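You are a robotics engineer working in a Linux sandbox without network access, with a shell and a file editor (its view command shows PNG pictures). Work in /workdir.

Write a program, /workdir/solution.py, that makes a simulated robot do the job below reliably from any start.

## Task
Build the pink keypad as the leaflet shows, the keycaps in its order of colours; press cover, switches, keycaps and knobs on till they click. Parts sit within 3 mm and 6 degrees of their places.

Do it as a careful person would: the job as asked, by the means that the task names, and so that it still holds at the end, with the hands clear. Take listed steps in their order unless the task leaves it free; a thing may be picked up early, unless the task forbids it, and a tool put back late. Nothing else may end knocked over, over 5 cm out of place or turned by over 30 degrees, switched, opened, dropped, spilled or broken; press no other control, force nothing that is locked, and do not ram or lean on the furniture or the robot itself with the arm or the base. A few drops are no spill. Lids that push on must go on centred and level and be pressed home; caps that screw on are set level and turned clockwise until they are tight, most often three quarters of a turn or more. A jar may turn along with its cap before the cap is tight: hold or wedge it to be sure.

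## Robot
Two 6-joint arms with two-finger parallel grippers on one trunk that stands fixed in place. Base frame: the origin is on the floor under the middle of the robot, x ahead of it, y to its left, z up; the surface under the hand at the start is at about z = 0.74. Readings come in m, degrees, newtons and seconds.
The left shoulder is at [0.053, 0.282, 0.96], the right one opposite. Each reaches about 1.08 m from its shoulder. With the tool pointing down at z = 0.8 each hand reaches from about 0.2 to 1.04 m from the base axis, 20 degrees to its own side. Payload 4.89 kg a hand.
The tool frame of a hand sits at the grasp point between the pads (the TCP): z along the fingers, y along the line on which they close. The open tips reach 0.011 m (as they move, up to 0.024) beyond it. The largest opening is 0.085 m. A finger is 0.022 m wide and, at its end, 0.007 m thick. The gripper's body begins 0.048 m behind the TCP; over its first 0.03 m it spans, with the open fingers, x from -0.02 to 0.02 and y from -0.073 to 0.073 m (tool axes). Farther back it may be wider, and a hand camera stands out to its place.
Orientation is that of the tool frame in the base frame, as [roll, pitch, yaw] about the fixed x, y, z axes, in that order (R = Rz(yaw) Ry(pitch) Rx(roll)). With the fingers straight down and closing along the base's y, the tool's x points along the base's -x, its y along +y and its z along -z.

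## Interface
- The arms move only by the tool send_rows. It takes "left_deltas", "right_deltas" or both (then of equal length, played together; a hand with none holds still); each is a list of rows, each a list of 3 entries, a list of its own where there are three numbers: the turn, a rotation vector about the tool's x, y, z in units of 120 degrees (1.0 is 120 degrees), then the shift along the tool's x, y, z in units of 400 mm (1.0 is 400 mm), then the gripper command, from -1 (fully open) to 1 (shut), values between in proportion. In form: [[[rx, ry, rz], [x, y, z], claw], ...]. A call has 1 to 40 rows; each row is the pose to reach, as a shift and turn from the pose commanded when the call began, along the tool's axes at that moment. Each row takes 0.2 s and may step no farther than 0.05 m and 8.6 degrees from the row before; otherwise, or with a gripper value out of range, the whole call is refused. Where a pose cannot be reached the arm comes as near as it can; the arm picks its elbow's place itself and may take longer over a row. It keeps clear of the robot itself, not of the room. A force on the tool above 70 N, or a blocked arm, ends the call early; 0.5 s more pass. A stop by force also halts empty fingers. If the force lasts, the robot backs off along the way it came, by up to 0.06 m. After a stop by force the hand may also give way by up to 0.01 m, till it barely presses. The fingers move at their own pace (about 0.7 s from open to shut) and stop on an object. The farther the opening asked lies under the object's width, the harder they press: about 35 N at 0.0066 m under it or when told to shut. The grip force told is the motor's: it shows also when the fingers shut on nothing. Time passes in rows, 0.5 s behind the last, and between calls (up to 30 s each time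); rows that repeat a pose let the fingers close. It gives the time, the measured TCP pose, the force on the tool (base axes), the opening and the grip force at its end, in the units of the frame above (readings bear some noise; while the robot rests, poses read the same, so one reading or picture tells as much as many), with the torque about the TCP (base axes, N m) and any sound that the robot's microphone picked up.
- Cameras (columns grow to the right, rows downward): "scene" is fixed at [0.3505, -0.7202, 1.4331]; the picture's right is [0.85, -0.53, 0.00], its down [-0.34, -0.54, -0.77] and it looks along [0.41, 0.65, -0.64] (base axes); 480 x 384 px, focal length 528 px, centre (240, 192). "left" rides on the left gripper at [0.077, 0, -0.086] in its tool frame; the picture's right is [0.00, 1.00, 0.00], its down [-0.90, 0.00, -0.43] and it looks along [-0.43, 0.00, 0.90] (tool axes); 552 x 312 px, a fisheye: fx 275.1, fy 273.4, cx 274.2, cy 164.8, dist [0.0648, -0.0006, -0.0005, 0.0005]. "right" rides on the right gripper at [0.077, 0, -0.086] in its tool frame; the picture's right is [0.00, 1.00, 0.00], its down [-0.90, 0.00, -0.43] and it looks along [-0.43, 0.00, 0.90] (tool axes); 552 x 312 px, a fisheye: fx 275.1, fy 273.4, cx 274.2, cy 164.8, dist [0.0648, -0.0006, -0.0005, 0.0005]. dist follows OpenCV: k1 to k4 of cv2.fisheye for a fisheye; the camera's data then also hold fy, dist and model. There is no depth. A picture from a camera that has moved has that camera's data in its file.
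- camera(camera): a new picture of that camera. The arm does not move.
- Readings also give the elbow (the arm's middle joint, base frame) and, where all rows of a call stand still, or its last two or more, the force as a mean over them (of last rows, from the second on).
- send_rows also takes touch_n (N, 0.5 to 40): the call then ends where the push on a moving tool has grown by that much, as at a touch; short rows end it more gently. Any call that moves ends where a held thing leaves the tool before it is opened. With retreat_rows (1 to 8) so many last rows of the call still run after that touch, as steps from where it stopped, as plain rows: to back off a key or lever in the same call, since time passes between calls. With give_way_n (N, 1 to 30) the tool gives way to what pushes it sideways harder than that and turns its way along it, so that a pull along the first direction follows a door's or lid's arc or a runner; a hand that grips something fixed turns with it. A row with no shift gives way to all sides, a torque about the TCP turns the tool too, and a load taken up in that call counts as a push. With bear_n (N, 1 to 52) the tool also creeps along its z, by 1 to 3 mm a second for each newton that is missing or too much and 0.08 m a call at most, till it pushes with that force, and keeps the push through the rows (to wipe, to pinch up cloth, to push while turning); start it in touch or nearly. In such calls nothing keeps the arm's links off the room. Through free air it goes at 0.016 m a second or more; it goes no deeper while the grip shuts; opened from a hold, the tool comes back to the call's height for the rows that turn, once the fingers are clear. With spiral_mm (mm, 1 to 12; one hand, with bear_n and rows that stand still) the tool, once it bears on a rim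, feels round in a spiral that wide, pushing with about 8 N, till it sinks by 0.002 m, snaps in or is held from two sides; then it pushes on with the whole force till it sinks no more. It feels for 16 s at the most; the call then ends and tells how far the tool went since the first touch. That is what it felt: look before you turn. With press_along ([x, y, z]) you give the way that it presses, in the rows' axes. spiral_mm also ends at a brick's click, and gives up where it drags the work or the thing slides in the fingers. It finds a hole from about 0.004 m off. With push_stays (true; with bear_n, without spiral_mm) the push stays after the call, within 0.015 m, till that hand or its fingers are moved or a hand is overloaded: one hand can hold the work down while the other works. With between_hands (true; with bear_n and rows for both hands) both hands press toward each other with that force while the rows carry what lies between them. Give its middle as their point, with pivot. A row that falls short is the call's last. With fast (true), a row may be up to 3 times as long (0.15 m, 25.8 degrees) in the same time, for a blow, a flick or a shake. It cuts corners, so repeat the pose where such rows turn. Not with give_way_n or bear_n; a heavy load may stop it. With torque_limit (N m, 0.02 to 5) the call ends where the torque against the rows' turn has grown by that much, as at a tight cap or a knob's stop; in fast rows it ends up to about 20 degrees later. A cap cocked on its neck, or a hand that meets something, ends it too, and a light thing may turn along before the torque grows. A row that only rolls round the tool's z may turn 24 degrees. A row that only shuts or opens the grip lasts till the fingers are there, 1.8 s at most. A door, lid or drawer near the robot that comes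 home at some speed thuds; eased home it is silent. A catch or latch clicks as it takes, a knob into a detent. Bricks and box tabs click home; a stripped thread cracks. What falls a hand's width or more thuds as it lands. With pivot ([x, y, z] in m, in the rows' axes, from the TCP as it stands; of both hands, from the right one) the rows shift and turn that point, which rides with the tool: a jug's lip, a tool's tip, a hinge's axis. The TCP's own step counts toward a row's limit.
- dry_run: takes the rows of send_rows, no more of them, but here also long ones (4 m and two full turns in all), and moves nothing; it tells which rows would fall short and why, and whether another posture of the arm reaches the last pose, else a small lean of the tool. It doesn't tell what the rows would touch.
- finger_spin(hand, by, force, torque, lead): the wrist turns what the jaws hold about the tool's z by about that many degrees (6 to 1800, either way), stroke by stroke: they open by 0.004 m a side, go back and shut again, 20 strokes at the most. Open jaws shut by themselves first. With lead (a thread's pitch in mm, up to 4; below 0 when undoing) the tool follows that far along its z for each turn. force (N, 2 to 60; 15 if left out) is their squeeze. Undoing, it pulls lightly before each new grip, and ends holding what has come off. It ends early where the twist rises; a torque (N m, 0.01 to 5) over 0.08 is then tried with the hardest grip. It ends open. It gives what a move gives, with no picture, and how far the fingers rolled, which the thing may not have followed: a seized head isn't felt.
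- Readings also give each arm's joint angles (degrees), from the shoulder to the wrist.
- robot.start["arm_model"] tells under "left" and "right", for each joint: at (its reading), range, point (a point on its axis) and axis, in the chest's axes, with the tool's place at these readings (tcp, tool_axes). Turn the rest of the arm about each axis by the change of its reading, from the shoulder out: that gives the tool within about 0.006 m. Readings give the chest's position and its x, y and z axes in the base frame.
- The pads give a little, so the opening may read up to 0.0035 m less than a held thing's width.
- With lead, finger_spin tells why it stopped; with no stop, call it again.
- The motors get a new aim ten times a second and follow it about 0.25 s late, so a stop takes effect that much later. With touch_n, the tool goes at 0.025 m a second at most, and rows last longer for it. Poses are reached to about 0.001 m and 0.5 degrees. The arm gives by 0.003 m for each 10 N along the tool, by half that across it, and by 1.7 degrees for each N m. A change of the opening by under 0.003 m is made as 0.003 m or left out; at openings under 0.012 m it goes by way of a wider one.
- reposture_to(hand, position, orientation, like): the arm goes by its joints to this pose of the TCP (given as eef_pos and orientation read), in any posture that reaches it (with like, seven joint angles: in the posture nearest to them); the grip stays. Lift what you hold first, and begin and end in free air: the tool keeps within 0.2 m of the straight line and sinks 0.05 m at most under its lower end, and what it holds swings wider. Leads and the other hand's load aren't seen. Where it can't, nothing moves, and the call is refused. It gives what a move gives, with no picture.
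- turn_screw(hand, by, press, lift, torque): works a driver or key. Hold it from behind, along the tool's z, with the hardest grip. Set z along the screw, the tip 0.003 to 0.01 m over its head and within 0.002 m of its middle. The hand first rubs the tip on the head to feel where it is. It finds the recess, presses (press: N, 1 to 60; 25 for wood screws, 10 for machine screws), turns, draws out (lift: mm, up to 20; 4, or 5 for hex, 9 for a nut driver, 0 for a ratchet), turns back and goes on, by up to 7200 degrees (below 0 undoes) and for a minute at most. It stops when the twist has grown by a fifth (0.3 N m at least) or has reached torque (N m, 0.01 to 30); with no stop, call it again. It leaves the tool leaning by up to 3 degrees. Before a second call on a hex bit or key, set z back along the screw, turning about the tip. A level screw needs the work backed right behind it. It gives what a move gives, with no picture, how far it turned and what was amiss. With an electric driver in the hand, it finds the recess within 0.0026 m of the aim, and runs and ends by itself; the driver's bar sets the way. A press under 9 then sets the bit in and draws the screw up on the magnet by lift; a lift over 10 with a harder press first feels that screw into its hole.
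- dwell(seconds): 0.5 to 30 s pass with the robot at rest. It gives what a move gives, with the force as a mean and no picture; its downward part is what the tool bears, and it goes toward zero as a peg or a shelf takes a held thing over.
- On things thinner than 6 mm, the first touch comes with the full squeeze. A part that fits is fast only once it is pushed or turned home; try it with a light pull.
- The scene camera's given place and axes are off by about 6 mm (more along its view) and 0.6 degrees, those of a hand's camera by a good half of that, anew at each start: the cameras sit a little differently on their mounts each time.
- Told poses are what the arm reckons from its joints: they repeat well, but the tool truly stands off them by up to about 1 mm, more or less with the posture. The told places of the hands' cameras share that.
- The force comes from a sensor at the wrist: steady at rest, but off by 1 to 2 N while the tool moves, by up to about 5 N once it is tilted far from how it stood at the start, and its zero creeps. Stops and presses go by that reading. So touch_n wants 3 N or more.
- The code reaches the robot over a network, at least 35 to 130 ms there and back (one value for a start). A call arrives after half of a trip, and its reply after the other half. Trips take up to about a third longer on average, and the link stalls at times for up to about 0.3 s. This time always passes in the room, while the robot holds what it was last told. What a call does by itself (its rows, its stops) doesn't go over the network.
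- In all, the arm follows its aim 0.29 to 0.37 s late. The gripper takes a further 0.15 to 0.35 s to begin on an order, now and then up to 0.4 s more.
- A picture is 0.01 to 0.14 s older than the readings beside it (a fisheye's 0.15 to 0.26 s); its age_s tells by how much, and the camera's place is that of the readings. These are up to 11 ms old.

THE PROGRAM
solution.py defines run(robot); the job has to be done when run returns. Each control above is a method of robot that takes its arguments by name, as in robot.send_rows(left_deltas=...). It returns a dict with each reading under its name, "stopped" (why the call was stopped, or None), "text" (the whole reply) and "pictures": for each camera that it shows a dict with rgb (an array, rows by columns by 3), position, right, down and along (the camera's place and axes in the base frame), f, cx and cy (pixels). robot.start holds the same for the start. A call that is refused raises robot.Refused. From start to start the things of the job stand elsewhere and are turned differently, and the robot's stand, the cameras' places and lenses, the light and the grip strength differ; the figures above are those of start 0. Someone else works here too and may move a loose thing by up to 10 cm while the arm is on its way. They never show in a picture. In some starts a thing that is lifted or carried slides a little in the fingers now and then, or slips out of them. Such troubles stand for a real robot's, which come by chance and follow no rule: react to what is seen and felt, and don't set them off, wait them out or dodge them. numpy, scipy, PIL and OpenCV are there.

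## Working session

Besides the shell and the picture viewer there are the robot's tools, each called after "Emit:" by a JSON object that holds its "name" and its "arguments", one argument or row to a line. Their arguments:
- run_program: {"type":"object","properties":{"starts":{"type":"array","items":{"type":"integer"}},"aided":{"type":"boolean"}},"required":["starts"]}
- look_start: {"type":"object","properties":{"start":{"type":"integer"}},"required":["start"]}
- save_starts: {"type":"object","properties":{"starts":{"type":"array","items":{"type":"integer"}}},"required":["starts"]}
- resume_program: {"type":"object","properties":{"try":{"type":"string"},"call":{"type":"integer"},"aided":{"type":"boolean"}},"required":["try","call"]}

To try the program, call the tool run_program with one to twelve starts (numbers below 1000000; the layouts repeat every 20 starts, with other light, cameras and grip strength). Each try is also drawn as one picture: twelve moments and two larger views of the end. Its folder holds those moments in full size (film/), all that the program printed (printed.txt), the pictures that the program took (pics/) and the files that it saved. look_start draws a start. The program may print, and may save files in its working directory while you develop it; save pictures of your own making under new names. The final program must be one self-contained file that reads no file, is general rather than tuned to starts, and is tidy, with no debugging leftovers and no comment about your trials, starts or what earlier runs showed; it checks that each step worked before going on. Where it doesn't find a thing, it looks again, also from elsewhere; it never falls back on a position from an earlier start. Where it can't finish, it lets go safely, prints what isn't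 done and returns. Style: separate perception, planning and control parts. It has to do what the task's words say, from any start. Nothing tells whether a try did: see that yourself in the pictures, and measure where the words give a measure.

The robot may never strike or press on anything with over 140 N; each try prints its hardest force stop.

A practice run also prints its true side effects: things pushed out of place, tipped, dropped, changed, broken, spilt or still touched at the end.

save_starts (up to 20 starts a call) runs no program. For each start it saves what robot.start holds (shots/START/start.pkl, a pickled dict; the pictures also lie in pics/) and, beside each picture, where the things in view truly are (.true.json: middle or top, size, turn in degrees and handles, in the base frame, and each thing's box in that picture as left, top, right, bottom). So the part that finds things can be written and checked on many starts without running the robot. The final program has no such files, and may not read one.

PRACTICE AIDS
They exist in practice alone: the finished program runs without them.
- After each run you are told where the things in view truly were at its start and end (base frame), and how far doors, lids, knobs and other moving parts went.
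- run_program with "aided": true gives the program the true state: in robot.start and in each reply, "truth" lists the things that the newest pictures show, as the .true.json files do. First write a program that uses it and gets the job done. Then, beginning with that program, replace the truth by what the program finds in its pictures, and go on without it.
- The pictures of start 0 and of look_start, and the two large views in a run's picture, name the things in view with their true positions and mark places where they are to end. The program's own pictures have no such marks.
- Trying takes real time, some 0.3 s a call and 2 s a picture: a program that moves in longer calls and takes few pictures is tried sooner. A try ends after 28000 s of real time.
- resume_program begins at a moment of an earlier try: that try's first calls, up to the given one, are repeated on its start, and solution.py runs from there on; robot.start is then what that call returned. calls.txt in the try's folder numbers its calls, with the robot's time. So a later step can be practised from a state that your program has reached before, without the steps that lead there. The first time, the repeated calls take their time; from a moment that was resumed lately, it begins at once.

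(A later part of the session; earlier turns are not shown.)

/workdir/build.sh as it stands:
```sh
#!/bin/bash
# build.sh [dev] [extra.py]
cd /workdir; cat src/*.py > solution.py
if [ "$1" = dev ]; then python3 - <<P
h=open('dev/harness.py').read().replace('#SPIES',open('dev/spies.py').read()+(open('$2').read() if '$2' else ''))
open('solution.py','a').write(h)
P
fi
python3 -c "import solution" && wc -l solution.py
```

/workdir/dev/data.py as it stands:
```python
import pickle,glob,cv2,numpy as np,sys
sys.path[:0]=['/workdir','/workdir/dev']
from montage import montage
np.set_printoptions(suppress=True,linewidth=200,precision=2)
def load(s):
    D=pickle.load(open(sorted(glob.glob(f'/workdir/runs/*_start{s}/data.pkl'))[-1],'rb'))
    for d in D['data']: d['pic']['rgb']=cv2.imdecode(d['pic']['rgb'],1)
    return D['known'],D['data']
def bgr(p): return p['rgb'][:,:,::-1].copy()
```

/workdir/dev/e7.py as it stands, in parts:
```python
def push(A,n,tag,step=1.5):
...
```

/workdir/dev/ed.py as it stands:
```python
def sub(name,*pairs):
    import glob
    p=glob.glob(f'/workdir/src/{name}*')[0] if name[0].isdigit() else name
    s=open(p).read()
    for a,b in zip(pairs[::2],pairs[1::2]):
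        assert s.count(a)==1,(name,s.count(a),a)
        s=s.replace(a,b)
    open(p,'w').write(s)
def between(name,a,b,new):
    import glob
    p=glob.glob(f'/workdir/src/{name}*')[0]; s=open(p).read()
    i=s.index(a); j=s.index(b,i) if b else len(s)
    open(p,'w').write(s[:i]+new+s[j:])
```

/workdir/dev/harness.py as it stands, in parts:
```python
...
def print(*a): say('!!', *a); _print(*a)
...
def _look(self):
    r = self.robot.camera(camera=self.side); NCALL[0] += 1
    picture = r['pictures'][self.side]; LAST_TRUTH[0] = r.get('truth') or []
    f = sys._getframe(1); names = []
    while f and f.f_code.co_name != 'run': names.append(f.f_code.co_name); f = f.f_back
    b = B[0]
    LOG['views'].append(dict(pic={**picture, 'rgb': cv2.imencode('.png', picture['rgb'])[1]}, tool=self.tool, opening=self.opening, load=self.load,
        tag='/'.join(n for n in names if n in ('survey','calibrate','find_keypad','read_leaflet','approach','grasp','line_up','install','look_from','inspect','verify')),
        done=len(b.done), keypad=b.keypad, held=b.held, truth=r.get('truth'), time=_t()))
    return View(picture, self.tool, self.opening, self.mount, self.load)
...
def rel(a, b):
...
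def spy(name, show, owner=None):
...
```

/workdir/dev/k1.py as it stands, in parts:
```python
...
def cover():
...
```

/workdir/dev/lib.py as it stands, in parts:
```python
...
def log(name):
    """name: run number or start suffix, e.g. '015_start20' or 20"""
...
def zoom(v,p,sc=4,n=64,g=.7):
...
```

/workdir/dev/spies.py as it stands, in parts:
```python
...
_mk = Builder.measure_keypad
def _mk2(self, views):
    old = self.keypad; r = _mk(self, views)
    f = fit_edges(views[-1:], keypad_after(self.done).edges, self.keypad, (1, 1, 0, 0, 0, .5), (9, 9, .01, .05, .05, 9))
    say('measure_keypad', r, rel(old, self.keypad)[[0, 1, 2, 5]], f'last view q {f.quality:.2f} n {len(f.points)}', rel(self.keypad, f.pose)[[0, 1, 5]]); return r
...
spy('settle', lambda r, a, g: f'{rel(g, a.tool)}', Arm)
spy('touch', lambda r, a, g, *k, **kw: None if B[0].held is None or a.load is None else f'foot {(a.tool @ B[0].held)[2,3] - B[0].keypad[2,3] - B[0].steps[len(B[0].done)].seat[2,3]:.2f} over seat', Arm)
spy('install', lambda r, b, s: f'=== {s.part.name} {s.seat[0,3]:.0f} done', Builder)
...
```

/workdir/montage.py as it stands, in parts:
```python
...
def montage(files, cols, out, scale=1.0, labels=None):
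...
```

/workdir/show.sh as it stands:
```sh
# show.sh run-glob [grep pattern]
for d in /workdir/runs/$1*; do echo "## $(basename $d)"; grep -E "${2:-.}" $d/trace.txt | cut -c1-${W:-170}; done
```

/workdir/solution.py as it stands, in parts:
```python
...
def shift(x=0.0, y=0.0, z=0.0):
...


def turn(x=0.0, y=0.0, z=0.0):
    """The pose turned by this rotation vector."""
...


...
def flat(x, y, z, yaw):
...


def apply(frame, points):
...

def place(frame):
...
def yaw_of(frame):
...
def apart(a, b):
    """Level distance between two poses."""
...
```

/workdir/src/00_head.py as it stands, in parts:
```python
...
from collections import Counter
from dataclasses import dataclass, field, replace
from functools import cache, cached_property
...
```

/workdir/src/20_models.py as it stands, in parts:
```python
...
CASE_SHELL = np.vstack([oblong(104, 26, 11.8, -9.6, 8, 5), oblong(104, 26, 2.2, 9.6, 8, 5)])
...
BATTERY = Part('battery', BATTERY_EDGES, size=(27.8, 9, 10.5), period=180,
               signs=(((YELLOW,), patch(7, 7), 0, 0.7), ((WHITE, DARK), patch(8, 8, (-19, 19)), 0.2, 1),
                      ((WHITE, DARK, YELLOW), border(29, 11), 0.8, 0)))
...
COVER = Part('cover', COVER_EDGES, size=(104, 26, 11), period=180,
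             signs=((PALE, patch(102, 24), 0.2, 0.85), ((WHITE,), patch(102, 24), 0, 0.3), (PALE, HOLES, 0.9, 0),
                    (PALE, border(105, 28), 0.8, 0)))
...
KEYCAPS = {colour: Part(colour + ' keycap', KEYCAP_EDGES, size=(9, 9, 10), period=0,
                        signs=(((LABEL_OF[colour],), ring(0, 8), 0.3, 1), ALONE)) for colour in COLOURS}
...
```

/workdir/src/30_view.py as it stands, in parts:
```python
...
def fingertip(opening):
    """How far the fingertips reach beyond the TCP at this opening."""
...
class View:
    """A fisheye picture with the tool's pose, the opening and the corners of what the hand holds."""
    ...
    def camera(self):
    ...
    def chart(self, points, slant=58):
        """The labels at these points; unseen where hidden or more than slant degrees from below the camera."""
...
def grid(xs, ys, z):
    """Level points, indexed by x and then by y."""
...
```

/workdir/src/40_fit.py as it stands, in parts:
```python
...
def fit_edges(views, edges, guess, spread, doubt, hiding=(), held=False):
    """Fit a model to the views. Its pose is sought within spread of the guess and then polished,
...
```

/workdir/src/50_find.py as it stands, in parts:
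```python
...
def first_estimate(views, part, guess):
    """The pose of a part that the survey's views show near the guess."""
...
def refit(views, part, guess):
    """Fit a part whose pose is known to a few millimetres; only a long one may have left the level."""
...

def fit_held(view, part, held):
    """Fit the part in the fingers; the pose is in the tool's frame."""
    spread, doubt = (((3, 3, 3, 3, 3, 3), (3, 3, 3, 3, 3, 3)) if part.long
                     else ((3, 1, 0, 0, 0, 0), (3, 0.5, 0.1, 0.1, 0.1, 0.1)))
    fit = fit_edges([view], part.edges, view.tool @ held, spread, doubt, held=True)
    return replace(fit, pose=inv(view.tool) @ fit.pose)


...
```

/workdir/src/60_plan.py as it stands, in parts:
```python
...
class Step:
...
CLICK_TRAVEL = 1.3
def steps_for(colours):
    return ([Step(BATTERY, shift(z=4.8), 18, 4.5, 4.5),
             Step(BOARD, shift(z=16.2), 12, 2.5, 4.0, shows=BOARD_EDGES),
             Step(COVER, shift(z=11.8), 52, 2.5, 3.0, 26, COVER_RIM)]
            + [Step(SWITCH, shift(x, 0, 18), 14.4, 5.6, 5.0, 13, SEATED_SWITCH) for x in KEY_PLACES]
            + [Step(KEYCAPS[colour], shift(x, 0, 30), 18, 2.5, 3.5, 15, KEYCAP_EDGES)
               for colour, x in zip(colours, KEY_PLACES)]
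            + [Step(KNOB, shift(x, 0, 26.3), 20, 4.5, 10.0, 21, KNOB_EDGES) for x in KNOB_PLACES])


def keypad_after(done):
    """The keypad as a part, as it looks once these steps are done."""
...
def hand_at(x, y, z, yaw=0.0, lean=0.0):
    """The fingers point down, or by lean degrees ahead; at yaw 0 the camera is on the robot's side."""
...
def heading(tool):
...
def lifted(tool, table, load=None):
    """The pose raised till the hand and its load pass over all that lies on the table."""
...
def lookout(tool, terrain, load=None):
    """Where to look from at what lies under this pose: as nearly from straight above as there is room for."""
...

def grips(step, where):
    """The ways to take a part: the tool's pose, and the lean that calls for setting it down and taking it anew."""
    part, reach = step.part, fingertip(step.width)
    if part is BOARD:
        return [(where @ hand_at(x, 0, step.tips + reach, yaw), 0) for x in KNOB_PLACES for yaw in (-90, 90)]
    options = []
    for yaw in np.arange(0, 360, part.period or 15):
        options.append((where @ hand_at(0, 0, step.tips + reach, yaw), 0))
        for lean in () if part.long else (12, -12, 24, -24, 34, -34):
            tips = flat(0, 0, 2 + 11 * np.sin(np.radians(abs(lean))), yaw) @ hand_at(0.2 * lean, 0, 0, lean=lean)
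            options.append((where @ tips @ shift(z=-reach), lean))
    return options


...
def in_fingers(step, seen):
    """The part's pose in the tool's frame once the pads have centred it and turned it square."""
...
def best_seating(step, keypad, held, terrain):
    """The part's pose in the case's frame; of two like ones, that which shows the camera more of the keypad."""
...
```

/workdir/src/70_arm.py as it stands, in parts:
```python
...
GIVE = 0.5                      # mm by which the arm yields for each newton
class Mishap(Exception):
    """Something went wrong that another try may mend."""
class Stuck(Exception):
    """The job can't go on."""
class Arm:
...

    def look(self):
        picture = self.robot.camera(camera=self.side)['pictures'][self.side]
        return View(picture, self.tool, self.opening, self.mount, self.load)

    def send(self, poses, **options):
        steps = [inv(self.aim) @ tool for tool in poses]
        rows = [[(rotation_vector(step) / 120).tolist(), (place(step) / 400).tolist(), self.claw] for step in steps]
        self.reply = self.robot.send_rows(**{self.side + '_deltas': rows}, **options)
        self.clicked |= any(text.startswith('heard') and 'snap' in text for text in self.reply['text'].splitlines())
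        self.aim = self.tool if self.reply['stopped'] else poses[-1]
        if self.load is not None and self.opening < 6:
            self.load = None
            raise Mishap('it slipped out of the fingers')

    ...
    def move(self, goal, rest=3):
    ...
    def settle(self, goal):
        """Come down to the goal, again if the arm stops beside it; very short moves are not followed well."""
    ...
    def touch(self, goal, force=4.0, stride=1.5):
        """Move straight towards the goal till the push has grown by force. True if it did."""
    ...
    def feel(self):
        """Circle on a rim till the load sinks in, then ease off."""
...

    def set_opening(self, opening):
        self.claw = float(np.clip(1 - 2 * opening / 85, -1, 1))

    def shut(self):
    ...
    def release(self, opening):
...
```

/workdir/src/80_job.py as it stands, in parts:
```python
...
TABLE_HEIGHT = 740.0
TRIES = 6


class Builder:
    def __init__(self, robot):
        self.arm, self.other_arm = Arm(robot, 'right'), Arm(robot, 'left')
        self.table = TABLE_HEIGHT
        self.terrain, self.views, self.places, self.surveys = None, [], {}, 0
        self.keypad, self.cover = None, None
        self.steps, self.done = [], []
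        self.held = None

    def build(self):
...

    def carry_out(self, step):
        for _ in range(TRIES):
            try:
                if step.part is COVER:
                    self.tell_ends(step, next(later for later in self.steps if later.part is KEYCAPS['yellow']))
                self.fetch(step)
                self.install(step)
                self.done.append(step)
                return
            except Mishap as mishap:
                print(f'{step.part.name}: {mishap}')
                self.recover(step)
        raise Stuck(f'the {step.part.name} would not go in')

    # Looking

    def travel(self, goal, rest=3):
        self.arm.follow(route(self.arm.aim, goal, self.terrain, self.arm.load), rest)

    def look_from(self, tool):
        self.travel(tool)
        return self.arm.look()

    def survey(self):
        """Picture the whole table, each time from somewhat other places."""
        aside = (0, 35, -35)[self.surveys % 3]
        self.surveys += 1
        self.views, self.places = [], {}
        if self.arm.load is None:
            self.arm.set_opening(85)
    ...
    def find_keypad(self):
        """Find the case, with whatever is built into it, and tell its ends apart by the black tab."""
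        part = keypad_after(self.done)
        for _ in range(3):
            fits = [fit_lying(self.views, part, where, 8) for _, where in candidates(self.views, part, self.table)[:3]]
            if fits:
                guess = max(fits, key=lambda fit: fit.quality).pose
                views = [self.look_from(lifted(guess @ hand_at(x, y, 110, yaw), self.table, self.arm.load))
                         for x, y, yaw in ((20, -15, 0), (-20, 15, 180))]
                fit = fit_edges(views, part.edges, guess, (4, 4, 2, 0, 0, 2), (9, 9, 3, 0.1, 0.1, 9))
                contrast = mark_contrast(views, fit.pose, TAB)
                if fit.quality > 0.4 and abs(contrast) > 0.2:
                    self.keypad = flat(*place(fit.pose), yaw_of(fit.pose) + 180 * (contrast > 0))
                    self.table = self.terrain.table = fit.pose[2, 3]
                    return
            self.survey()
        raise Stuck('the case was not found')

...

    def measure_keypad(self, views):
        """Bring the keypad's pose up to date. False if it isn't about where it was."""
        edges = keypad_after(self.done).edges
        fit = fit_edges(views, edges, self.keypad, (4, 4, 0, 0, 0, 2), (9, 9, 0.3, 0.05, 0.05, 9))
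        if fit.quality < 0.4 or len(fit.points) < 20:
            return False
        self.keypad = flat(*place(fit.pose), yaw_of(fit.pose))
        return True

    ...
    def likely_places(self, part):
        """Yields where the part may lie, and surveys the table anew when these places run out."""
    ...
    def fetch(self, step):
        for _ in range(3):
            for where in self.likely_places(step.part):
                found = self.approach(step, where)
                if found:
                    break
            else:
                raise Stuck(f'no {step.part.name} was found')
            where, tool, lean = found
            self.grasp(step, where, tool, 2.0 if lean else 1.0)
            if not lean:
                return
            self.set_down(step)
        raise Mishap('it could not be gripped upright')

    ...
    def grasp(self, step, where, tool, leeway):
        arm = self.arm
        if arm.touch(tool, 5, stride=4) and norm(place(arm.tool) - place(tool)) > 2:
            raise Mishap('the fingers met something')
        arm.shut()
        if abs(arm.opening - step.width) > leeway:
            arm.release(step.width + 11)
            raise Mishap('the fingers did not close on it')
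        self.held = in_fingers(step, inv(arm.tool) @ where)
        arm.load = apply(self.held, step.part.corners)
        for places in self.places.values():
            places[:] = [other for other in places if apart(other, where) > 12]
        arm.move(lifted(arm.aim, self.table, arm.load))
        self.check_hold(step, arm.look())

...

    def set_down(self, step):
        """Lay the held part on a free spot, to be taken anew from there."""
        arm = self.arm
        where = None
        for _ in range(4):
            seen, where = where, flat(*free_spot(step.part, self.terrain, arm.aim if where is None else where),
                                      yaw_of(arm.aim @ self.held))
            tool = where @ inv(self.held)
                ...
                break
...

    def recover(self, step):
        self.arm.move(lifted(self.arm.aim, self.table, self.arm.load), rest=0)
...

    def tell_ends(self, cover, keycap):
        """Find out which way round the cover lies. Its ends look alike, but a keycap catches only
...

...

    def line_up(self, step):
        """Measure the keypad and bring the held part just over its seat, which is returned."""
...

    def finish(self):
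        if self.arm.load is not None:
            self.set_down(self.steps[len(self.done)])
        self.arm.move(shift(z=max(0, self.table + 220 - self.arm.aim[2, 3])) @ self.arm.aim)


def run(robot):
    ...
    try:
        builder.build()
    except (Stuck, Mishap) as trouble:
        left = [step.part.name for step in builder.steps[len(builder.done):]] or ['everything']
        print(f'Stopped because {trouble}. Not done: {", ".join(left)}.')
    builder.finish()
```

```bash
cd /workdir; W=150 ./show.sh 023 "catches|!!|touch foot|===|spiral" | sed 's/  */ /g' | awk '{printf "%s |", $0} /===/{print ""}' | sed 's/\[[0-9]* c[0-9]* v[0-9]*\] //g; s/touch foot //g; s/ over seat//g' | cut -c1-330; python3 -c "
import cv2
a=cv2.imread('runs/023_start20/film.png'); cv2.imwrite('viz/a.png',a[600:])"
```

```text
## 023_start20 |7.53 |catches True yaw -90 |3.72 |catches False yaw 90 |-11.88 |1.19 |-0.41 |install === cover 0 done |
3.72 |send {'bear_n': 8, 'spiral_mm': 2.5} z 788.3 err [ 0.62 -0.13 3.41] F [-0.6, 0.6, 1.4] w 14.4 stop the right tool went since the fir |0.32 |install === switch -55 done |
1.75 |0.45 |install === switch -33 done |
3.32 |send {'bear_n': 8, 'spiral_mm': 2.5} z 788.4 err [0.47 0.25 3.2 ] F [0.4, 0.4, 1.0] w 14.4 stop the right tool went since the first  |0.12 |install === switch -11 done |
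2.04 |0.84 |install === switch 11 done |
-17.53 |3.39 |send {'bear_n': 8, 'spiral_mm': 2.5} z 788.5 err [0.25 0.07 2.89] F [-0.8, 0.8, 0.5] w 14.4 stop the right tool went since the first |0.49 |install === switch 33 done |
1.84 |0.74 |install === switch 55 done |
0.93 |-0.27 |install === white keycap -55 done |
0.83 |-0.27 |install === yellow keycap -33 done |
0.78 |-0.62 |install === teal keycap -11 done |
0.64 |-0.36 |install === purple keycap 11 done |
0.54 |-0.46 |install === red keycap 33 done |
1.51 |0.01 |install === green keycap 55 done |
1.48 |-3.52 |install === knob -83 done |
1.14 |-4.56 |install === knob 83 done |
!! END done 17 real 419 |
```

View /workdir/viz/a.png

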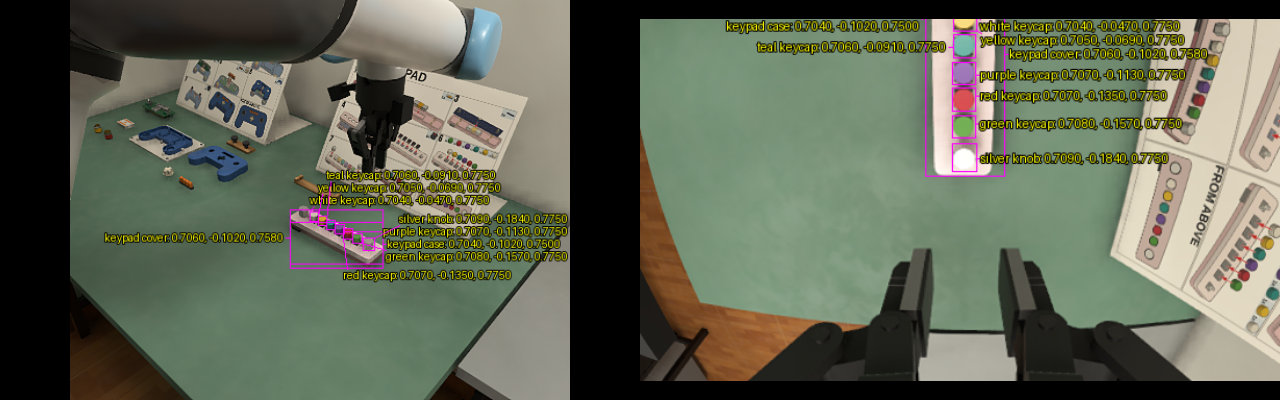

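```bash
cd /workdir; grep -A3 "knob" runs/009_start0/printed.txt | grep -o "('silver knob[^)]*)" | tail -2; grep -E "spiral" runs/023_start20/trace.txt | cut -c100-260; tail -32 runs/023_start20/trace.txt | sed 's/  */ /g' | cut -c1-170 | head -18; grep -E "measure_keypad|settle|===" runs/023_start20/trace.txt | sed 's/  */ /g' | cut -c1-150 | head -28
```

```text
('silver knob', [0.547, -0.226, 0.748], -34.0, 0, [0.74, 0.755])
('silver knob', [0.705, -0.018, 0.775], -34.0, 0, [0.767, 0.782])
 1.4] w 14.4 stop the right tool went since the first touch: [0.0001, -0.0003, -0.0008] heard: snap stopped in row 3 (right hand): it sank and bears again, or is
0] w 14.4 stop the right tool went since the first touch: [-0.0001, -0.0002, -0.0008] heard: snap stopped in row 3 (right hand): it sank and bears again, or is h
.5] w 14.4 stop the right tool went since the first touch: [-0.0002, 0.0, -0.0008] heard: snap stopped in row 3 (right hand): it sank and bears again, or is held
[667 c349 v80] send {'touch_n': 5} z 768.0 err [-0.23 0.3 0.33] F [-0.9, 0.6, 0.3] w 31.6 
[669 c350 v80] in_fingers [ 0.38 -0.11 28.23] w 19.6
[671 c352 v81] fit_held q 1.00 n 26 d [ 0.82 -0.11 -0.03 0.01 0.03 0. ]
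[678 c355 v82] measure_keypad True [ 0.05 0.05 -0.07 0.33] last view q 0.81 n 91 [-0.01 0. 0. ]
[678 c355 v82] fit_held q 0.96 n 25 d [ 0.82 -0.1 -0.03 -0. 0.03 0. ]
[681 c358 v83] fit_held q 0.92 n 24 d [ 0.86 -0.16 -0.04 -0. 0.04 0. ]
[681 c358 v83] measure_keypad True [ 0.01 -0.67 -0.27 -0.48] last view q 0.80 n 168 [ 0.09 -0.06 0. ]
[686 c361 v83] settle [-0.21 -0.17 0.22 0. 0. 0.13]
[690 c362 v83] send {'touch_n': 4.0} z 796.0 err [ 0.25 0.05 -5.48] F [0.0, 0.0, 0.6] w 19.6 stop
[690 c362 v83] touch foot 1.48 over seat
[692 c363 v83] send {'touch_n': 21} z 791.0 err [-0.63 -0.15 -9.5 ] F [-4.3, -1.5, 18.8] w 19.6 heard: snap
[692 c363 v83] touch foot -3.52 over seat
[694 c364 v83] send {} z 791.0 err [-0.63 -0.25 -9.5 ] F [0.3, 0.1, 0.2] w 26.7 
[695 c365 v83] install === knob -83 done
[699 c367 v84] close_estimate knob [ 546.6 -225.65 739.66] yaw 0.0 tilt 0.0 moved 0.7 
[699 c367 v84] best_grip yaw 90 lean 0 strain 0
[702 c370 v85] refit q 1.00 d [-0.17 -0.19 0.18] r [-0.11 0.01 0. ]
[704 c371 v85] send {'touch_n': 5} z 768.0 err [0.65 0. 0.22] F [-0.3, 0.4, -0.2] w 30.8 
[175 c16 v3] settle [-0.25 -0.34 -0.04 0.1 -0.3 0.01]
[194 c26 v4] settle [-0.04 -0.17 -0.04 -0.1 -0.1 0.33]
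[223 c47 v10] measure_keypad True [ 1.52 -1.2 0.51 0.01] last view q 0.69 n 104 [ 0.55 0.01 -0.1 ]
[226 c50 v11] measure_keypad True [-0. 0. 0.02 -0. ] last view q 0.00 n 0 [ 0. 0. -0.]
[228 c51 v11] settle [-0.2 0.03 -0.39 -0.29 0.05 0.1 ]
[236 c55 v11] install === cover 0 done
[256 c67 v15] measure_keypad True [-0.12 -0.22 -0.17 -0.19] last view q 0.95 n 126 [-0. 0. 0.]
[259 c70 v16] measure_keypad True [-0.31 0.08 0.18 0.05] last view q 0.96 n 130 [-0.2 0.03 -0.05]
[266 c74 v16] settle [ 0.03 0.33 0.28 0. 0.1 -0.2 ]
[276 c80 v16] install === switch -55 done
[289 c91 v20] measure_keypad True [-0.08 -0.17 -0.11 0.09] last view q 0.97 n 157 [ 0. -0. -0.]
[292 c94 v21] measure_keypad True [-0.03 0.02 -0.07 -0.01] last view q 0.88 n 143 [-0.02 0.05 -0.1 ]
[293 c95 v21] settle [ 0.19 -0.11 0.24 -0. -0.1 -0.12]
[300 c99 v21] install === switch -33 done
[314 c110 v25] measure_keypad True [ 0.07 0.29 0.08 -0.01] last view q 0.94 n 166 [ 0. 0. -0.]
[317 c113 v26] measure_keypad True [-0.21 0.08 0.19 0.07] last view q 0.87 n 164 [-0.11 0.13 -0.1 ]
[324 c117 v26] settle [-0.53 -0.09 -0.12 0. 0.3 -0.26]
[334 c123 v26] install === switch -11 done
[353 c135 v30] measure_keypad True [-0.19 0.37 -0.2 -0.19] last view q 0.86 n 147 [-0. 0. -0.]
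[355 c138 v31] measure_keypad True [ 0. -0.18 0.12 0.15] last view q 0.79 n 152 [ 0.06 -0.18 -0.16]
[357 c139 v31] settle [-0.21 -0.1 0.26 0.1 -0.1 -0.09]
[364 c143 v31] install === switch 11 done
[401 c169 v39] measure_keypad True [-0.14 0.2 -0.12 -0.09] last view q 0.80 n 134 [-0. 0. -0.]
[404 c172 v40] measure_keypad True [ 0.1 -0.12 -0.14 0.1 ] last view q 0.76 n 154 [ 0.04 -0.06 -0.06]
[411 c176 v40] settle [-0.06 -0.56 0.01 -0.2 0.2 -0.28]
[421 c182 v40] install === switch 33 done
[435 c193 v44] measure_keypad True [ 0.34 0.25 0.2 -0.08] last view q 0.76 n 118 [ 0. -0. 0.]
[438 c196 v45] measure_keypad True [ 0.01 -0.24 -0.23 0.15] last view q 0.72 n 136 [-0.18 -0.04 -0.14]
```

```bash
cd /workdir/dev; cat > y3.py <<'E'
from ed import *
sub('60','''Step(BATTERY, shift(z=4.8), 18, 4.5, 4.5)''','''Step(BATTERY, shift(z=4.2), 18, 4.5, 5.0)''','shift(x, 0, 26.3), 20, 4.5, 10.0, 21','shift(x, 0, 27), 20, 4.5, 9.5, 20')
sub('70','''    def look(self):
        picture = self.robot.camera(camera=self.side)['pictures'][self.side]
        return View(picture, self.tool, self.opening, self.mount, self.load)
''','''    def listen(self, reply):
        self.clicked |= any(text.startswith('heard') and 'snap' in text for text in reply['text'].splitlines())
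        return reply

    def look(self):
        picture = self.listen(self.robot.camera(camera=self.side))['pictures'][self.side]
        return View(picture, self.tool, self.opening, self.mount, self.load)
''','''        self.reply = self.robot.send_rows(**{self.side + '_deltas': rows}, **options)
        self.clicked |= any(text.startswith('heard') and 'snap' in text for text in self.reply['text'].splitlines())
''','''        try:
            self.reply = self.listen(self.robot.send_rows(**{self.side + '_deltas': rows}, **options))
        except self.robot.Refused as refusal:
            raise Mishap(f'a move was refused: {refusal}') from refusal
''','''    def set_opening(self''','''    def push(self, force):
        """From a light touch, push down with this force and ease off again."""
        start = self.aim
        if not self.touch(shift(z=-4 - GIVE * force) @ start, force):
            self.move(shift(z=self.tool[2, 3] - start[2, 3]) @ start, rest=0)

    def set_opening(self''')
sub('50','''def fit_held(''','''def fit_laid(views, part, seat):
    """Fit a part that was laid into its seat. Also returns how far its worst corner is from there."""
    fit = fit_edges(views, part.edges, seat, (5, 5, 4, 6, 3, 4), (9, 9, 3, 3, 3, 9))
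    corners = part.corners * (1, 1, 0)
    return fit, norm(apply(fit.pose, corners) - apply(seat, corners), axis=1).max()


def fit_held(''')
between('80','    def carry_out','    # Looking','''    def carry_out(self, step):
        for attempt in range(TRIES):
            try:
                if attempt:
                    self.let_go()
                if step.part is COVER:
                    self.tell_ends(step, next(later for later in self.steps if later.part is KEYCAPS['yellow']))
                self.fetch(step)
                self.install(step)
                self.done.append(step)
                return
            except Mishap as mishap:
                print(f'{step.part.name}: {mishap}')
        raise Stuck(f'the {step.part.name} would not go in')

    def let_go(self):
        """Rise clear of everything, and lay down whatever is in the fingers."""
        self.arm.move(lifted(self.arm.aim, self.table, self.arm.load), rest=0)
        if self.arm.load is not None:
            self.set_down()

    def finish(self):
        for _ in range(TRIES):
            with suppress(Mishap):
                self.let_go()
                self.arm.move(shift(z=max(0, self.table + 220 - self.arm.aim[2, 3])) @ self.arm.aim)
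                return

''')
sub('00','from dataclasses','from contextlib import suppress\nfrom dataclasses')
between('80','    def recover','    def tell_ends','')
between('80','    def tell_ends','    def line_up','''    # Telling the cover's ends apart

    def tell_ends(self, cover, keycap):
        """Find out which way round the cover lies. Its ends look alike, but a keycap catches only
        over its own hole; so one is tried there from both ends, gently and far short of its click."""
        trial = replace(keycap, seat=inv(cover.seat) @ keycap.seat)
        self.fetch(keycap)
        for where in self.likely_places(COVER):
            where = first_estimate(self.views, COVER, where)
            fitting = [way for way in (where, where @ turn(z=180)) if self.catches(trial, way)]
            if len(fitting) == 1:
                self.cover = fitting[0]
                self.places[COVER].insert(0, self.cover)
                self.set_down()
                return
        raise Mishap('its ends could not be told apart')

    def catches(self, trial, cover):
        arm = self.arm
        seat = best_seating(trial, cover, self.held, self.terrain)
        above = lifted(cover @ seat @ inv(self.held), self.table, arm.load)
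        fit = refit([self.look_from(lookout(above, self.terrain, arm.load))], COVER, cover)
        if fit.quality < 0.5:
            return False
        goal = flat(*place(fit.pose)[:2], self.table, yaw_of(fit.pose)) @ seat @ inv(self.held)
        self.travel(shift(z=20) @ goal, rest=0)
        arm.settle(shift(z=4) @ goal)
        caught = arm.touch(shift(z=-3) @ goal, 3, stride=0.5) and self.height_over(goal) < CLICK_TRAVEL + LEEWAY
        arm.move(lifted(arm.aim, self.table, arm.load), rest=0)
        return caught

    # Installing

    def install(self, step):
        arm = self.arm
        seat = self.line_up(step)
        goal = self.keypad @ seat @ inv(self.held)
        highest = LEEWAY + CLICK_TRAVEL * bool(step.force)
        arm.clicked = False
        arm.touch(shift(z=-4) @ goal)
        if not arm.clicked and self.height_over(goal) > highest:
            arm.feel()
        if not arm.clicked and self.height_over(goal) > highest:
            raise Mishap('it did not go in')
        where = arm.tool @ self.held
        if step.force:
            arm.push(step.force)
        arm.release(step.width + 7)
        arm.move(lifted(arm.aim, self.table), rest=0)
        if not step.force:
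            self.check_laid(step, seat)
        elif not arm.clicked and not self.press(step, where):
            self.take_back(step, where)
            raise Mishap('it did not click')

    def press(self, step, where):
        """Press on the part's top with shut fingers. True if it clicks."""
        arm = self.arm
        top = apply(where, (0, 0, step.part.size[2] + fingertip(0)))
        tool = hand_at(*top, heading(arm.aim))
        arm.shut()
        self.travel(shift(z=5) @ tool, rest=0)
        if arm.touch(shift(z=-6) @ tool):
            arm.push(1.5 * step.force)
        arm.move(lifted(arm.aim, self.table), rest=0)
        return arm.clicked

    def check_laid(self, step, seat):
        views = [self.look_from(tool) for tool in overhead(self.keypad, self.table)]
        self.measure_keypad(views, CASE_SHELL)
        fit, error = fit_laid(views, step.part, self.keypad @ seat)
        if fit.quality < 0.4:
            raise Mishap('it is not in the case')
        if error > 2.8:
            self.take_back(step, fit.pose)
            raise Mishap('it was not lying in its seat')

    def take_back(self, step, where):
        tool = where @ inv(self.held)
        self.arm.set_opening(step.width + 7)
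        self.travel(shift(z=24) @ tool)
        self.grasp(step, where, tool, 1.0)

    def height_over(self, goal):
        return self.arm.tool[2, 3] - goal[2, 3]

''')
between('80','\n    def finish(self):\n        if self.arm.load','\n\ndef run','''
    def inspect(self):
        """Look the finished keypad over; returns the steps whose parts don't show in their places."""
        self.arm.set_opening(85)
        views = [self.look_from(tool) for tool in overhead(self.keypad, self.table)]
        self.measure_keypad(views)
        return [step for step in self.steps if step.part.period == 0 and not shows(views, step.part, self.keypad @ step.seat)]
''')
sub('80','''        builder.build()
''','''        builder.build()
        for step in builder.inspect():
            print(f'The {step.part.name} does not show in its place.')
''','''    def measure_keypad(self, views):''','''    def measure_keypad(self, views, edges=None):''','''        edges = keypad_after(self.done).edges
''','''        edges = keypad_after(self.done).edges if edges is None else edges
''','''            self.set_down(step)
        raise Mishap('it could''','''            self.set_down()
        raise Mishap('it could''','''    def set_down(self, step):
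        """Lay the held part on a free spot, to be taken anew from there."""
        arm = self.arm
''','''    def set_down(self):
        """Lay the held part on a free spot, to be taken anew from there."""
        arm, step = self.arm, self.holding
''','''        self.held = None
''','''        self.holding, self.held = None, None
''','''        self.held = in_fingers(step, inv(arm.tool) @ where)
''','''        self.holding, self.held = step, in_fingers(step, inv(arm.tool) @ where)
''','TRIES = 6\n','TRIES = 6\nLEEWAY = 1.3                    # how much higher than planned a part that is in may seem to be\n',
'''                views = [self.look_from(lifted(guess @ hand_at(x, y, 110, yaw), self.table, self.arm.load))
                         for x, y, yaw in ((20, -15, 0), (-20, 15, 180))]
''','''                views = [self.look_from(tool) for tool in overhead(guess, self.table, self.arm.load)]
''')
sub('60','''def grips(''','''def overhead(keypad, table, load=None):
    """Two poses from which the keypad shows from above, from either end."""
    return [lifted(keypad @ hand_at(x, y, 110, yaw), table, load) for x, y, yaw in ((20, -15, 0), (-20, 15, 180))]


def grips(''')
sub('50','''def fit_held(''','''def shows(views, part, where):
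    """Whether a round part shows at this pose, by its outline and its colour."""
    top = apply(where, grid(range(-4, 5, 2), range(-4, 5, 2), part.size[2]))
    coloured = max(np.isin(view.chart(top), part.signs[0][0]).mean() for view in views)
    fit = refit(views, part, where)
    return coloured > 0.5 and fit.quality > 0.3 and apart(fit.pose, where) < 2.5


def fit_held(''')
sub('/workdir/dev/spies.py','def _mk2(self, views):','def _mk2(self, views, *a):','_mk(self, views)','_mk(self, views, *a)')
sub('/workdir/dev/harness.py','r = self.robot.camera(camera=self.side);','r = self.listen(self.robot.camera(camera=self.side));',"'inspect','verify'","'inspect','check_laid','catches','set_down'")
E
python3 y3.py; cat >> spies.py <<'E'
spy('fit_laid', lambda r, v, p, s: f'q {r[0].quality:.2f} err {r[1]:.1f} {rel(s, r[0].pose)}')
spy('press', lambda r, *a: r, Builder)
E
cat > rep.py <<'E'
# rep.py RUNPREFIX: one compact report for each try
import sys,glob,re
for d in sorted(glob.glob(f'/workdir/runs/{sys.argv[1]}*')):
    out=[]
    for l in open(d+'/trace.txt'):
        m=re.match(r'\[(\d+) c(\d+) v(-?\d+)\] +(.*)',l)
        if not m: out.append(l.strip()[:150]+'\n'); continue
        t,c,v,x=m.groups()
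        if x.startswith('!!'): out.append(f'<c{c} v{v}{x[2:110]}>')
        elif x.startswith('touch foot'): out.append(x.split()[2][:-1])
        elif x.startswith('install'): out.append(''.join(w[:2] for w in x.split()[2:-2])+'|')
        elif 'spiral_mm' in x: out.append('SP')
        elif 'left the tool' in x: out.append(f'DROP(c{c})')
        elif x.startswith('catches'): out.append(x.split()[1][0])
        elif x.startswith('press'): out.append('PRESS'+x.split()[1][0])
        elif x.startswith('fit_laid'): out.append('laid(%s %s)'%tuple(x.split()[2:5:2]))
        elif 'NONE' in x: out.append(f'none(v{v})')
        elif x.startswith('measure_keypad False'): out.append(f'LOST(v{v})')
        elif x.startswith('calibrate') and 'FAIL' in x: out.append('CALFAIL')
        elif x.startswith('survey') and int(v)>10: out.append('SURVEY')
    print(d.split('/')[-1],' '.join(out))
E
echo "spy('survey', lambda r, b: '', Builder)" >> spies.py; cd ..; ./build.sh dev
```

```text
1430 solution.py
```

Emit:
{"name": "run_program", "arguments": {
  "starts": [21,22,23,24],
  "aided": true
}}

```text
start 21: the program ran to its end; ended at 821 s after 519 calls; force stops 0; side effects: none; picture: runs/024_start21/film.png
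truly, at the start (base frame, m): keypad case middle [0.661, -0.071, 0.75], turned -91.0 degrees; keypad battery middle [0.409, -0.23, 0.745], turned 129.0 degrees; keypad board middle [0.468, -0.046, 0.759], turned -111.0 degrees; keypad cover middle [0.587, -0.079, 0.746], turned -91.0 degrees; key switch middle [0.734, -0.105, 0.748], turned -24.0 degrees; white keycap middle [0.686, -0.296, 0.745], turned 42.0 degrees; key switch middle [0.782, -0.052, 0.748], turned -72.0 degrees; yellow keycap middle [0.798, -0.301, 0.745], turned 5.0 degrees; key switch middle [0.62, 0.21, 0.748], turned -177.0 degrees; teal keycap middle [0.833, -0.346, 0.745], turned 145.0 degrees; key switch middle [0.386, 0.063, 0.748], turned -160.0 degrees; purple keycap middle [0.619, -0.256, 0.745], turned 84.0 degrees; key switch middle [0.717, 0.082, 0.748], turned 43.0 degrees; red keycap middle [0.676, -0.218, 0.745], turned 104.0 degrees; green keycap middle [0.7, -0.369, 0.745], turned 30.0 degrees; silver knob middle [0.743, -0.191, 0.748], turned 45.0 degrees
truly, at the end (base frame, m): keypad case middle [0.662, -0.07, 0.75], turned -90.0 degrees; keypad battery middle [0.664, -0.07, 0.75], turned 89.0 degrees; keypad board middle [0.664, -0.07, 0.766], turned -90.0 degrees; keypad cover middle [0.664, -0.07, 0.758], turned -90.0 degrees; key switch middle [0.664, -0.081, 0.766], turned -1.0 degrees; white keycap middle [0.686, -0.296, 0.745], turned 42.0 degrees; key switch middle [0.664, -0.037, 0.766], turned -91.0 degrees; yellow keycap middle [0.585, 0.08, 0.745], turned -22.0 degrees; key switch middle [0.664, -0.059, 0.766], turned 179.0 degrees; teal keycap middle [0.833, -0.346, 0.745], turned 145.0 degrees; key switch middle [0.613, -0.139, 0.747], turned -6.0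 degrees; purple keycap middle [0.619, -0.256, 0.745], turned 84.0 degrees; key switch middle [0.664, -0.015, 0.766], turned 0.0 degrees; red keycap middle [0.676, -0.218, 0.745], turned 104.0 degrees; key switch middle [0.664, -0.103, 0.766], turned -91.0 degrees; green keycap middle [0.7, -0.369, 0.745], turned 30.0 degrees
switch: it slipped out of the fingers
switch: it did not go in
switch: it did not go in
switch: the fingers did not close on it
switch: the fingers did not close on it
switch: the fingers did not close on it
switch: the fingers did not close on it
switch: the fingers did not close on it
switch: the fingers did not close on it
Stopped because the switch would not go in. Not done: switch, white keycap, yellow keycap, teal keycap, purple keycap, red keycap, green keycap, knob, knob.
END done 8 real 511

start 22: the program ran to its end; ended at 959 s after 590 calls; force stops 0; side effects: none; picture: runs/024_start22/film.png
truly, at the start (base frame, m): keypad case middle [0.692, -0.067, 0.75], turned -94.0 degrees; keypad battery middle [0.786, -0.266, 0.745], turned 0.0 degrees; keypad board middle [0.492, 0.187, 0.757], turned -167.0 degrees; keypad cover middle [0.492, 0.006, 0.746], turned 79.0 degrees; key switch middle [0.719, -0.259, 0.748], turned 138.0 degrees; white keycap middle [0.986, -0.302, 0.745], turned -14.0 degrees; key switch middle [0.816, -0.059, 0.748], turned -14.0 degrees; yellow keycap middle [0.59, -0.266, 0.745], turned -85.0 degrees; key switch middle [0.746, 0.084, 0.748], turned 32.0 degrees; teal keycap middle [0.798, -0.204, 0.745], turned -157.0 degrees; key switch middle [0.547, 0.17, 0.748], turned -38.0 degrees; purple keycap middle [0.851, -0.292, 0.745], turned 115.0 degrees; key switch middle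 [0.495, 0.163, 0.748], turned 12.0 degrees; red keycap middle [0.616, -0.143, 0.745], turned 38.0 degrees; key switch middle [0.503, 0.289, 0.748], turned 115.0 degrees; green keycap middle [0.753, -0.221, 0.745], turned -89.0 degrees
truly, at the end (base frame, m): keypad case middle [0.694, -0.07, 0.75], turned -94.0 degrees; keypad battery middle [0.696, -0.07, 0.75], turned -94.0 degrees; keypad board middle [0.696, -0.07, 0.766], turned -94.0 degrees; keypad cover middle [0.492, 0.006, 0.746], turned 79.0 degrees; key switch middle [0.719, -0.259, 0.748], turned 138.0 degrees; white keycap middle [0.986, -0.302, 0.745], turned -14.0 degrees; key switch middle [0.816, -0.059, 0.748], turned -14.0 degrees; yellow keycap middle [0.42, 0.057, 0.745], turned 157.0 degrees; key switch middle [0.746, 0.084, 0.748], turned 32.0 degrees; teal keycap middle [0.798, -0.204, 0.745], turned -157.0 degrees; key switch middle [0.547, 0.17, 0.748], turned -38.0 degrees; purple keycap middle [0.851, -0.292, 0.745], turned 115.0 degrees; key switch middle [0.495, 0.163, 0.748], turned 12.0 degrees; red keycap middle [0.617, -0.143, 0.745], turned 38.0 degrees; key switch middle [0.503, 0.289, 0.748], turned 115.0 degrees; green keycap middle [0.753, -0.221, 0.745], turned -89.0 degrees
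cover: it slipped out of the fingers
cover: its ends could not be told apart
cover: its ends could not be told apart
cover: its ends could not be told apart
cover: its ends could not be told apart
cover: its ends could not be told apart
Stopped because the cover would not go in. Not done: cover, switch, switch, switch, switch, switch, switch, white keycap, yellow keycap, teal keycap, purple keycap, red keycap, green keycap, knob, knob.
END done 2 real 655

start 23: the program ran to its end; ended at 976 s after 637 calls; force stops 0; side effects: none; picture: runs/024_start23/film.png
truly, at the start (base frame, m): keypad case middle [0.752, -0.121, 0.75], turned -86.0 degrees; keypad battery middle [0.94, -0.377, 0.745], turned -160.0 degrees; keypad board middle [0.722, 0.099, 0.753], turned -19.0 degrees; keypad cover middle [0.671, -0.079, 0.746], turned -90.0 degrees; key switch middle [0.834, -0.055, 0.748], turned -157.0 degrees; white keycap middle [0.578, -0.123, 0.745], turned 97.0 degrees; key switch middle [0.523, 0.114, 0.748], turned 89.0 degrees; yellow keycap middle [0.752, -0.34, 0.745], turned 167.0 degrees; key switch middle [0.728, 0.193, 0.748], turned -18.0 degrees; teal keycap middle [0.865, -0.115, 0.745], turned 167.0 degrees; key switch middle [0.575, -0.233, 0.748], turned -112.0 degrees; purple keycap middle [0.837, -0.256, 0.745], turned -10.0 degrees; key switch middle [0.67, 0.157, 0.748], turned 40.0 degrees; red keycap middle [0.713, -0.386, 0.745], turned 81.0 degrees; key switch middle [0.847, -0.188, 0.748], turned -85.0 degrees; green keycap middle [0.845, -0.357, 0.745], turned 106.0 degrees
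truly, at the end (base frame, m): keypad case middle [0.754, -0.117, 0.75], turned -86.0 degrees; keypad battery middle [0.756, -0.117, 0.75], turned -86.0 degrees; keypad board middle [0.756, -0.117, 0.766], turned -86.0 degrees; keypad cover middle [0.756, -0.117, 0.758], turned -86.0 degrees; white keycap middle [0.752, -0.062, 0.775], turned -79.0 degrees; key switch middle [0.752, -0.062, 0.766], turned 94.0 degrees; yellow keycap middle [0.754, -0.084, 0.775], turned 171.0 degrees; key switch middle [0.755, -0.106, 0.766], turned -86.0 degrees; teal keycap middle [0.755, -0.106, 0.775], turned 171.0 degrees; key switch middle [0.758, -0.15, 0.766], turned -86.0 degrees; purple keycap middle [0.757, -0.128, 0.775], turned -156.0 degrees; key switch middle [0.754, -0.084, 0.766], turned 4.0 degrees; red keycap middle [0.758, -0.15, 0.775], turned 86.0 degrees; key switch middle [0.76, -0.172, 0.766], turned -86.0 degrees; green keycap middle [0.76, -0.172, 0.775], turned 110.0 degrees; silver knob middle [0.75, -0.034, 0.775], turned 56.0 degrees
board: it was not lying in its seat
board: it was not lying in its seat
board: it was not lying in its seat
END done 17 real 621

start 24: the program ran to its end; ended at 684 s after 432 calls; force stops 0; side effects: none; picture: runs/024_start24/film.png
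truly, at the start (base frame, m): keypad case middle [0.759, -0.054, 0.75], turned 89.0 degrees; keypad battery middle [0.746, -0.206, 0.745], turned -108.0 degrees; keypad board middle [0.67, 0.166, 0.75], turned -179.0 degrees; keypad cover middle [0.554, -0.062, 0.746], turned -8.0 degrees; key switch middle [0.703, 0.062, 0.748], turned 133.0 degrees; white keycap middle [0.85, -0.268, 0.745], turned 64.0 degrees; key switch middle [0.841, 0.16, 0.748], turned 52.0 degrees; yellow keycap middle [0.675, -0.271, 0.745], turned -41.0 degrees; key switch middle [0.863, -0.073, 0.748], turned 157.0 degrees; teal keycap middle [0.721, -0.307, 0.745], turned 30.0 degrees; key switch middle [0.631, 0.086, 0.748], turned -139.0 degrees; purple keycap middle [0.95, -0.383, 0.745], turned -91.0 degrees; key switch middle [0.674, -0.143, 0.748], turned 177.0 degrees; red keycap middle [0.881, -0.343, 0.745], turned 108.0 degrees; key switch middle [0.696, 0.019, 0.748], turned -87.0 degrees; green keycap middle [0.58, -0.164, 0.745], turned -30.0 degrees
truly, at the end (base frame, m): keypad case middle [0.759, -0.053, 0.75], turned 88.0 degrees; keypad battery middle [0.757, -0.054, 0.75], turned -91.0 degrees; keypad board middle [0.757, -0.053, 0.766], turned 88.0 degrees; keypad cover middle [0.757, -0.053, 0.758], turned 88.0 degrees; key switch middle [0.756, -0.086, 0.766], turned 178.0 degrees; white keycap middle [0.85, -0.268, 0.745], turned 64.0 degrees; key switch middle [0.756, -0.064, 0.766], turned 89.0 degrees; yellow keycap middle [0.505, -0.14, 0.745], turned -139.0 degrees; key switch middle [0.757, -0.042, 0.766], turned -2.0 degrees; teal keycap middle [0.721, -0.307, 0.745], turned 30.0 degrees; key switch middle [0.758, -0.02, 0.766], turned -91.0 degrees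; purple keycap middle [0.95, -0.383, 0.745], turned -91.0 degrees; key switch middle [0.755, -0.108, 0.766], turned 179.0 degrees; red keycap middle [0.881, -0.343, 0.745], turned 108.0 degrees; key switch middle [0.74, -0.123, 0.771], turned 152.0 degrees; green keycap middle [0.58, -0.164, 0.745], turned -30.0 degrees
board: it was not lying in its seat
switch: it slipped out of the fingers
switch: it slipped out of the fingers
Stopped because no switch was found. Not done: switch, white keycap, yellow keycap, teal keycap, purple keycap, red keycap, green keycap, knob, knob.
END done 8 real 436
```

```bash
cd /workdir; python3 dev/rep.py 024 | cut -c1-1100; W=220 ./show.sh 024 "left the tool"
```

```text
024_start21 1.0 laid(0.79 1.2) ba| 1.0 laid(0.67 0.7) bo| 3.1 F 6.8 T -11.9 1.6 0.2 co| 1.2 -0.2 sw| 0.5 -0.6 sw| 3.7 SP 0.3 sw| DROP(c233) <c233 v65 switch: it slipped out of the fingers> 1.7 0.6 sw| SURVEY 11.1 SP <c296 v84 switch: it did not go in> -18.1 10.4 SP <c321 v90 switch: it did not go in> -18.2 5.4 SP 0.5 sw| SURVEY <c376 v107 switch: the fingers did not close on it> none(v108) SURVEY <c407 v120 switch: the fingers did not close on it> none(v121) none(v122) SURVEY <c447 v137 switch: the fingers did not close on it> none(v138) SURVEY <c476 v149 switch: the fingers did not close on it> SURVEY <c508 v162 switch: the fingers did not close on it> <c517 v164 switch: the fingers did not close on it> <c517 v164 Stopped because the switch would not go in. Not done: switch, white keycap, yellow keycap, teal keycap, pur> <c519 v164 END done 8 real 511>
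024_start22 3.0 SP laid(0.76 0.9) ba| 0.4 laid(0.65 1.2) bo| DROP(c112) <c112 v37 cover: it slipped out of the fingers> SURVEY 3.5 F 3.3 F SURVEY 3.5 F 3.1 F SURVEY 4.0 F 3.1 F <c232 v73 cover: its ends could not be told apart> -10.9 SURVEY 3.5 F 3.9 F SURVEY 4.3 F 4.3 F <c320 v99 cover: its ends could not be told apart> -13.9 SURVEY 4.0 F 3.4 F SURVEY 3.5 F 3.3 F <c405 v125 cover: its ends could not be told apart> -14.3 SURVEY 3.8 F 4.3 F SURVEY 3.9 F 4.6 F <c493 v151 cover: its ends could not be told apart> -9.8 SURVEY 3.6 F 3.2 F SURVEY 3.5 F 3.5 F <c582 v177 cover: its ends could not be told apart> <c582 v177 Stopped because the cover would not go in. Not done: cover, switch, switch, switch, switch, switch, switch,> -12.1 <c590 v178 END done 2 real 655>
024_start23 0.5 laid(0.78 1.4) ba| 1.2 SP laid(0.84 7.9) <c101 v34 board: it was not lying in its seat> -16.3 none(v36) SURVEY 0.8 laid(0.68 3.1) <c160 v53 board: it was not lying in its seat> -16.3 none(v55) SURVEY 1.2 laid(0.75 4.2) <c219 v72 board: it was not lying in its seat> -16.2 none(v74) SURVEY 1.3 laid(0.70 1.8) bo| 3.4 F 7.2 T -11.8 1.2 0.1 co| 0.2 0.1 sw| 1.8 0.5 sw| 1.5 0.4 sw| 1.1 0.1 sw| 1.8 0.4 sw| 2.4 1.2 sw| 0.6 -0.3 whke| 1.1 -0.2 yeke| 0.9 -0.3 teke| 1.0 0.0 puke| 1.1 0.1 reke| 1.4 0.1 grke| none(v163) 0.8 -0.4 kn| 0.8 -0.3 kn| <c637 v175 END done 17 real 621>
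024_start24 0.2 laid(0.74 0.5) ba| 6.8 SP laid(0.71 6.7) <c104 v36 board: it was not lying in its seat> -15.5 none(v38) SURVEY 0.2 laid(0.64 0.9) bo| 3.2 F 6.3 T -12.6 1.3 0.0 co| 3.7 SP 0.2 sw| DROP(c253) <c253 v74 switch: it slipped out of the fingers> 1.8 0.5 sw| DROP(c284) <c284 v81 switch: it slipped out of the fingers> -17.5 1.6 0.4 sw| 3.5 SP 0.6 sw| SURVEY 1.4 0.3 sw| none(v110) none(v111) SURVEY SURVEY none(v130) <c430 v130 Stopped because no switch was found. Not done: switch, white keycap, yellow keycap, teal keycap, purple key> <c432 v130 END done 8 real 436>
## 024_start21
[386 c233 v65]    send {} z 821.8 err [1.   0.45 0.22] F [-0.3, 0.1, -0.6] w 0.0 stop stopped in row 12 (right hand): the held thing left the tool; the commanded pose is now the measured one
## 024_start22
[200 c112 v37]    send {} z 820.1 err [-12.61 -10.19  -0.17] F [-0.2, -0.7, -0.2] w 0.0 stop stopped in row 13 (right hand): the held thing left the tool; the commanded pose is now the measured one
## 024_start23
## 024_start24
[427 c253 v74]    send {} z 822.5 err [-0.64 -0.17 -0.04] F [0.5, 0.3, -0.6] w 0.0 stop stopped in row 7 (right hand): the held thing left the tool; the commanded pose is now the measured one
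[471 c284 v81]    send {} z 822.4 err [0.08 0.07 0.24] F [0.4, 0.3, -0.8] w 0.0 stop stopped in row 5 (right hand): the held thing left the tool; the commanded pose is now the measured one
```

```bash
cd /workdir/dev; cat > y1.py <<'E'
from lib import *
ims=[];lab=[]
for s,name,idx,near in ((21,'switch',(66,67,107,121,162),None),(22,'yellow',(47,48,49,75,76),None),(24,'switch',(75,76,82,83,130),None)):
    L,V=log(s)
    for i in idx:
        e=L['views'][i]; v=V[i]; c=place(v.tool)[:2]-45*v.tool[:2,0]*(-1)
        T=[t for t in e['truth'] if name in t['name'] and (name!='switch' or abs(t['centre'][2]-.766)>.0005)]
        if not T: continue
        t=min(T,key=lambda t:norm(np.array(t['centre'][:2])*1e3-c))
        ims.append(zoom(v,np.array(t['centre'])*1e3,3,70)); lab.append(f"{s} v{i} t{t['tilt']} z{t['foot_top_z']}")
        print(s,i,e['tag'],t['centre'],t['yaw'],t['tilt'],t['foot_top_z'])
montage(ims,5,'../viz/a.png',1,lab)
E
rm -f ../viz/a.png; python3 y1.py
```

```text
21 66 look_from/approach [0.734, -0.105, 0.748] -24.0 0 [0.74, 0.755]
21 67 approach [0.734, -0.105, 0.748] -24.0 0 [0.74, 0.755]
21 107 approach [0.613, -0.138, 0.747] -6.0 99 [0.739, 0.756]
21 121 look_from/approach [0.613, -0.139, 0.747] -6.0 99 [0.739, 0.756]
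21 162 approach [0.613, -0.138, 0.747] -6.0 99 [0.739, 0.756]
22 47 look_from/approach [0.599, -0.136, 0.745] 67.0 180 [0.74, 0.75]
22 48 approach [0.599, -0.136, 0.745] 67.0 180 [0.74, 0.75]
22 49 grasp [0.598, -0.136, 0.797] 67.0 180 [0.792, 0.802]
24 75 look_from/approach [0.703, 0.062, 0.748] 133.0 0 [0.74, 0.755]
24 76 approach [0.703, 0.062, 0.748] 133.0 0 [0.74, 0.755]
24 82 look_from/approach [0.841, 0.16, 0.748] 52.0 0 [0.74, 0.755]
24 83 approach [0.841, 0.16, 0.748] 52.0 0 [0.74, 0.755]
24 130 look_from/approach [0.74, -0.123, 0.771] 152.0 0 [0.763, 0.779]
```

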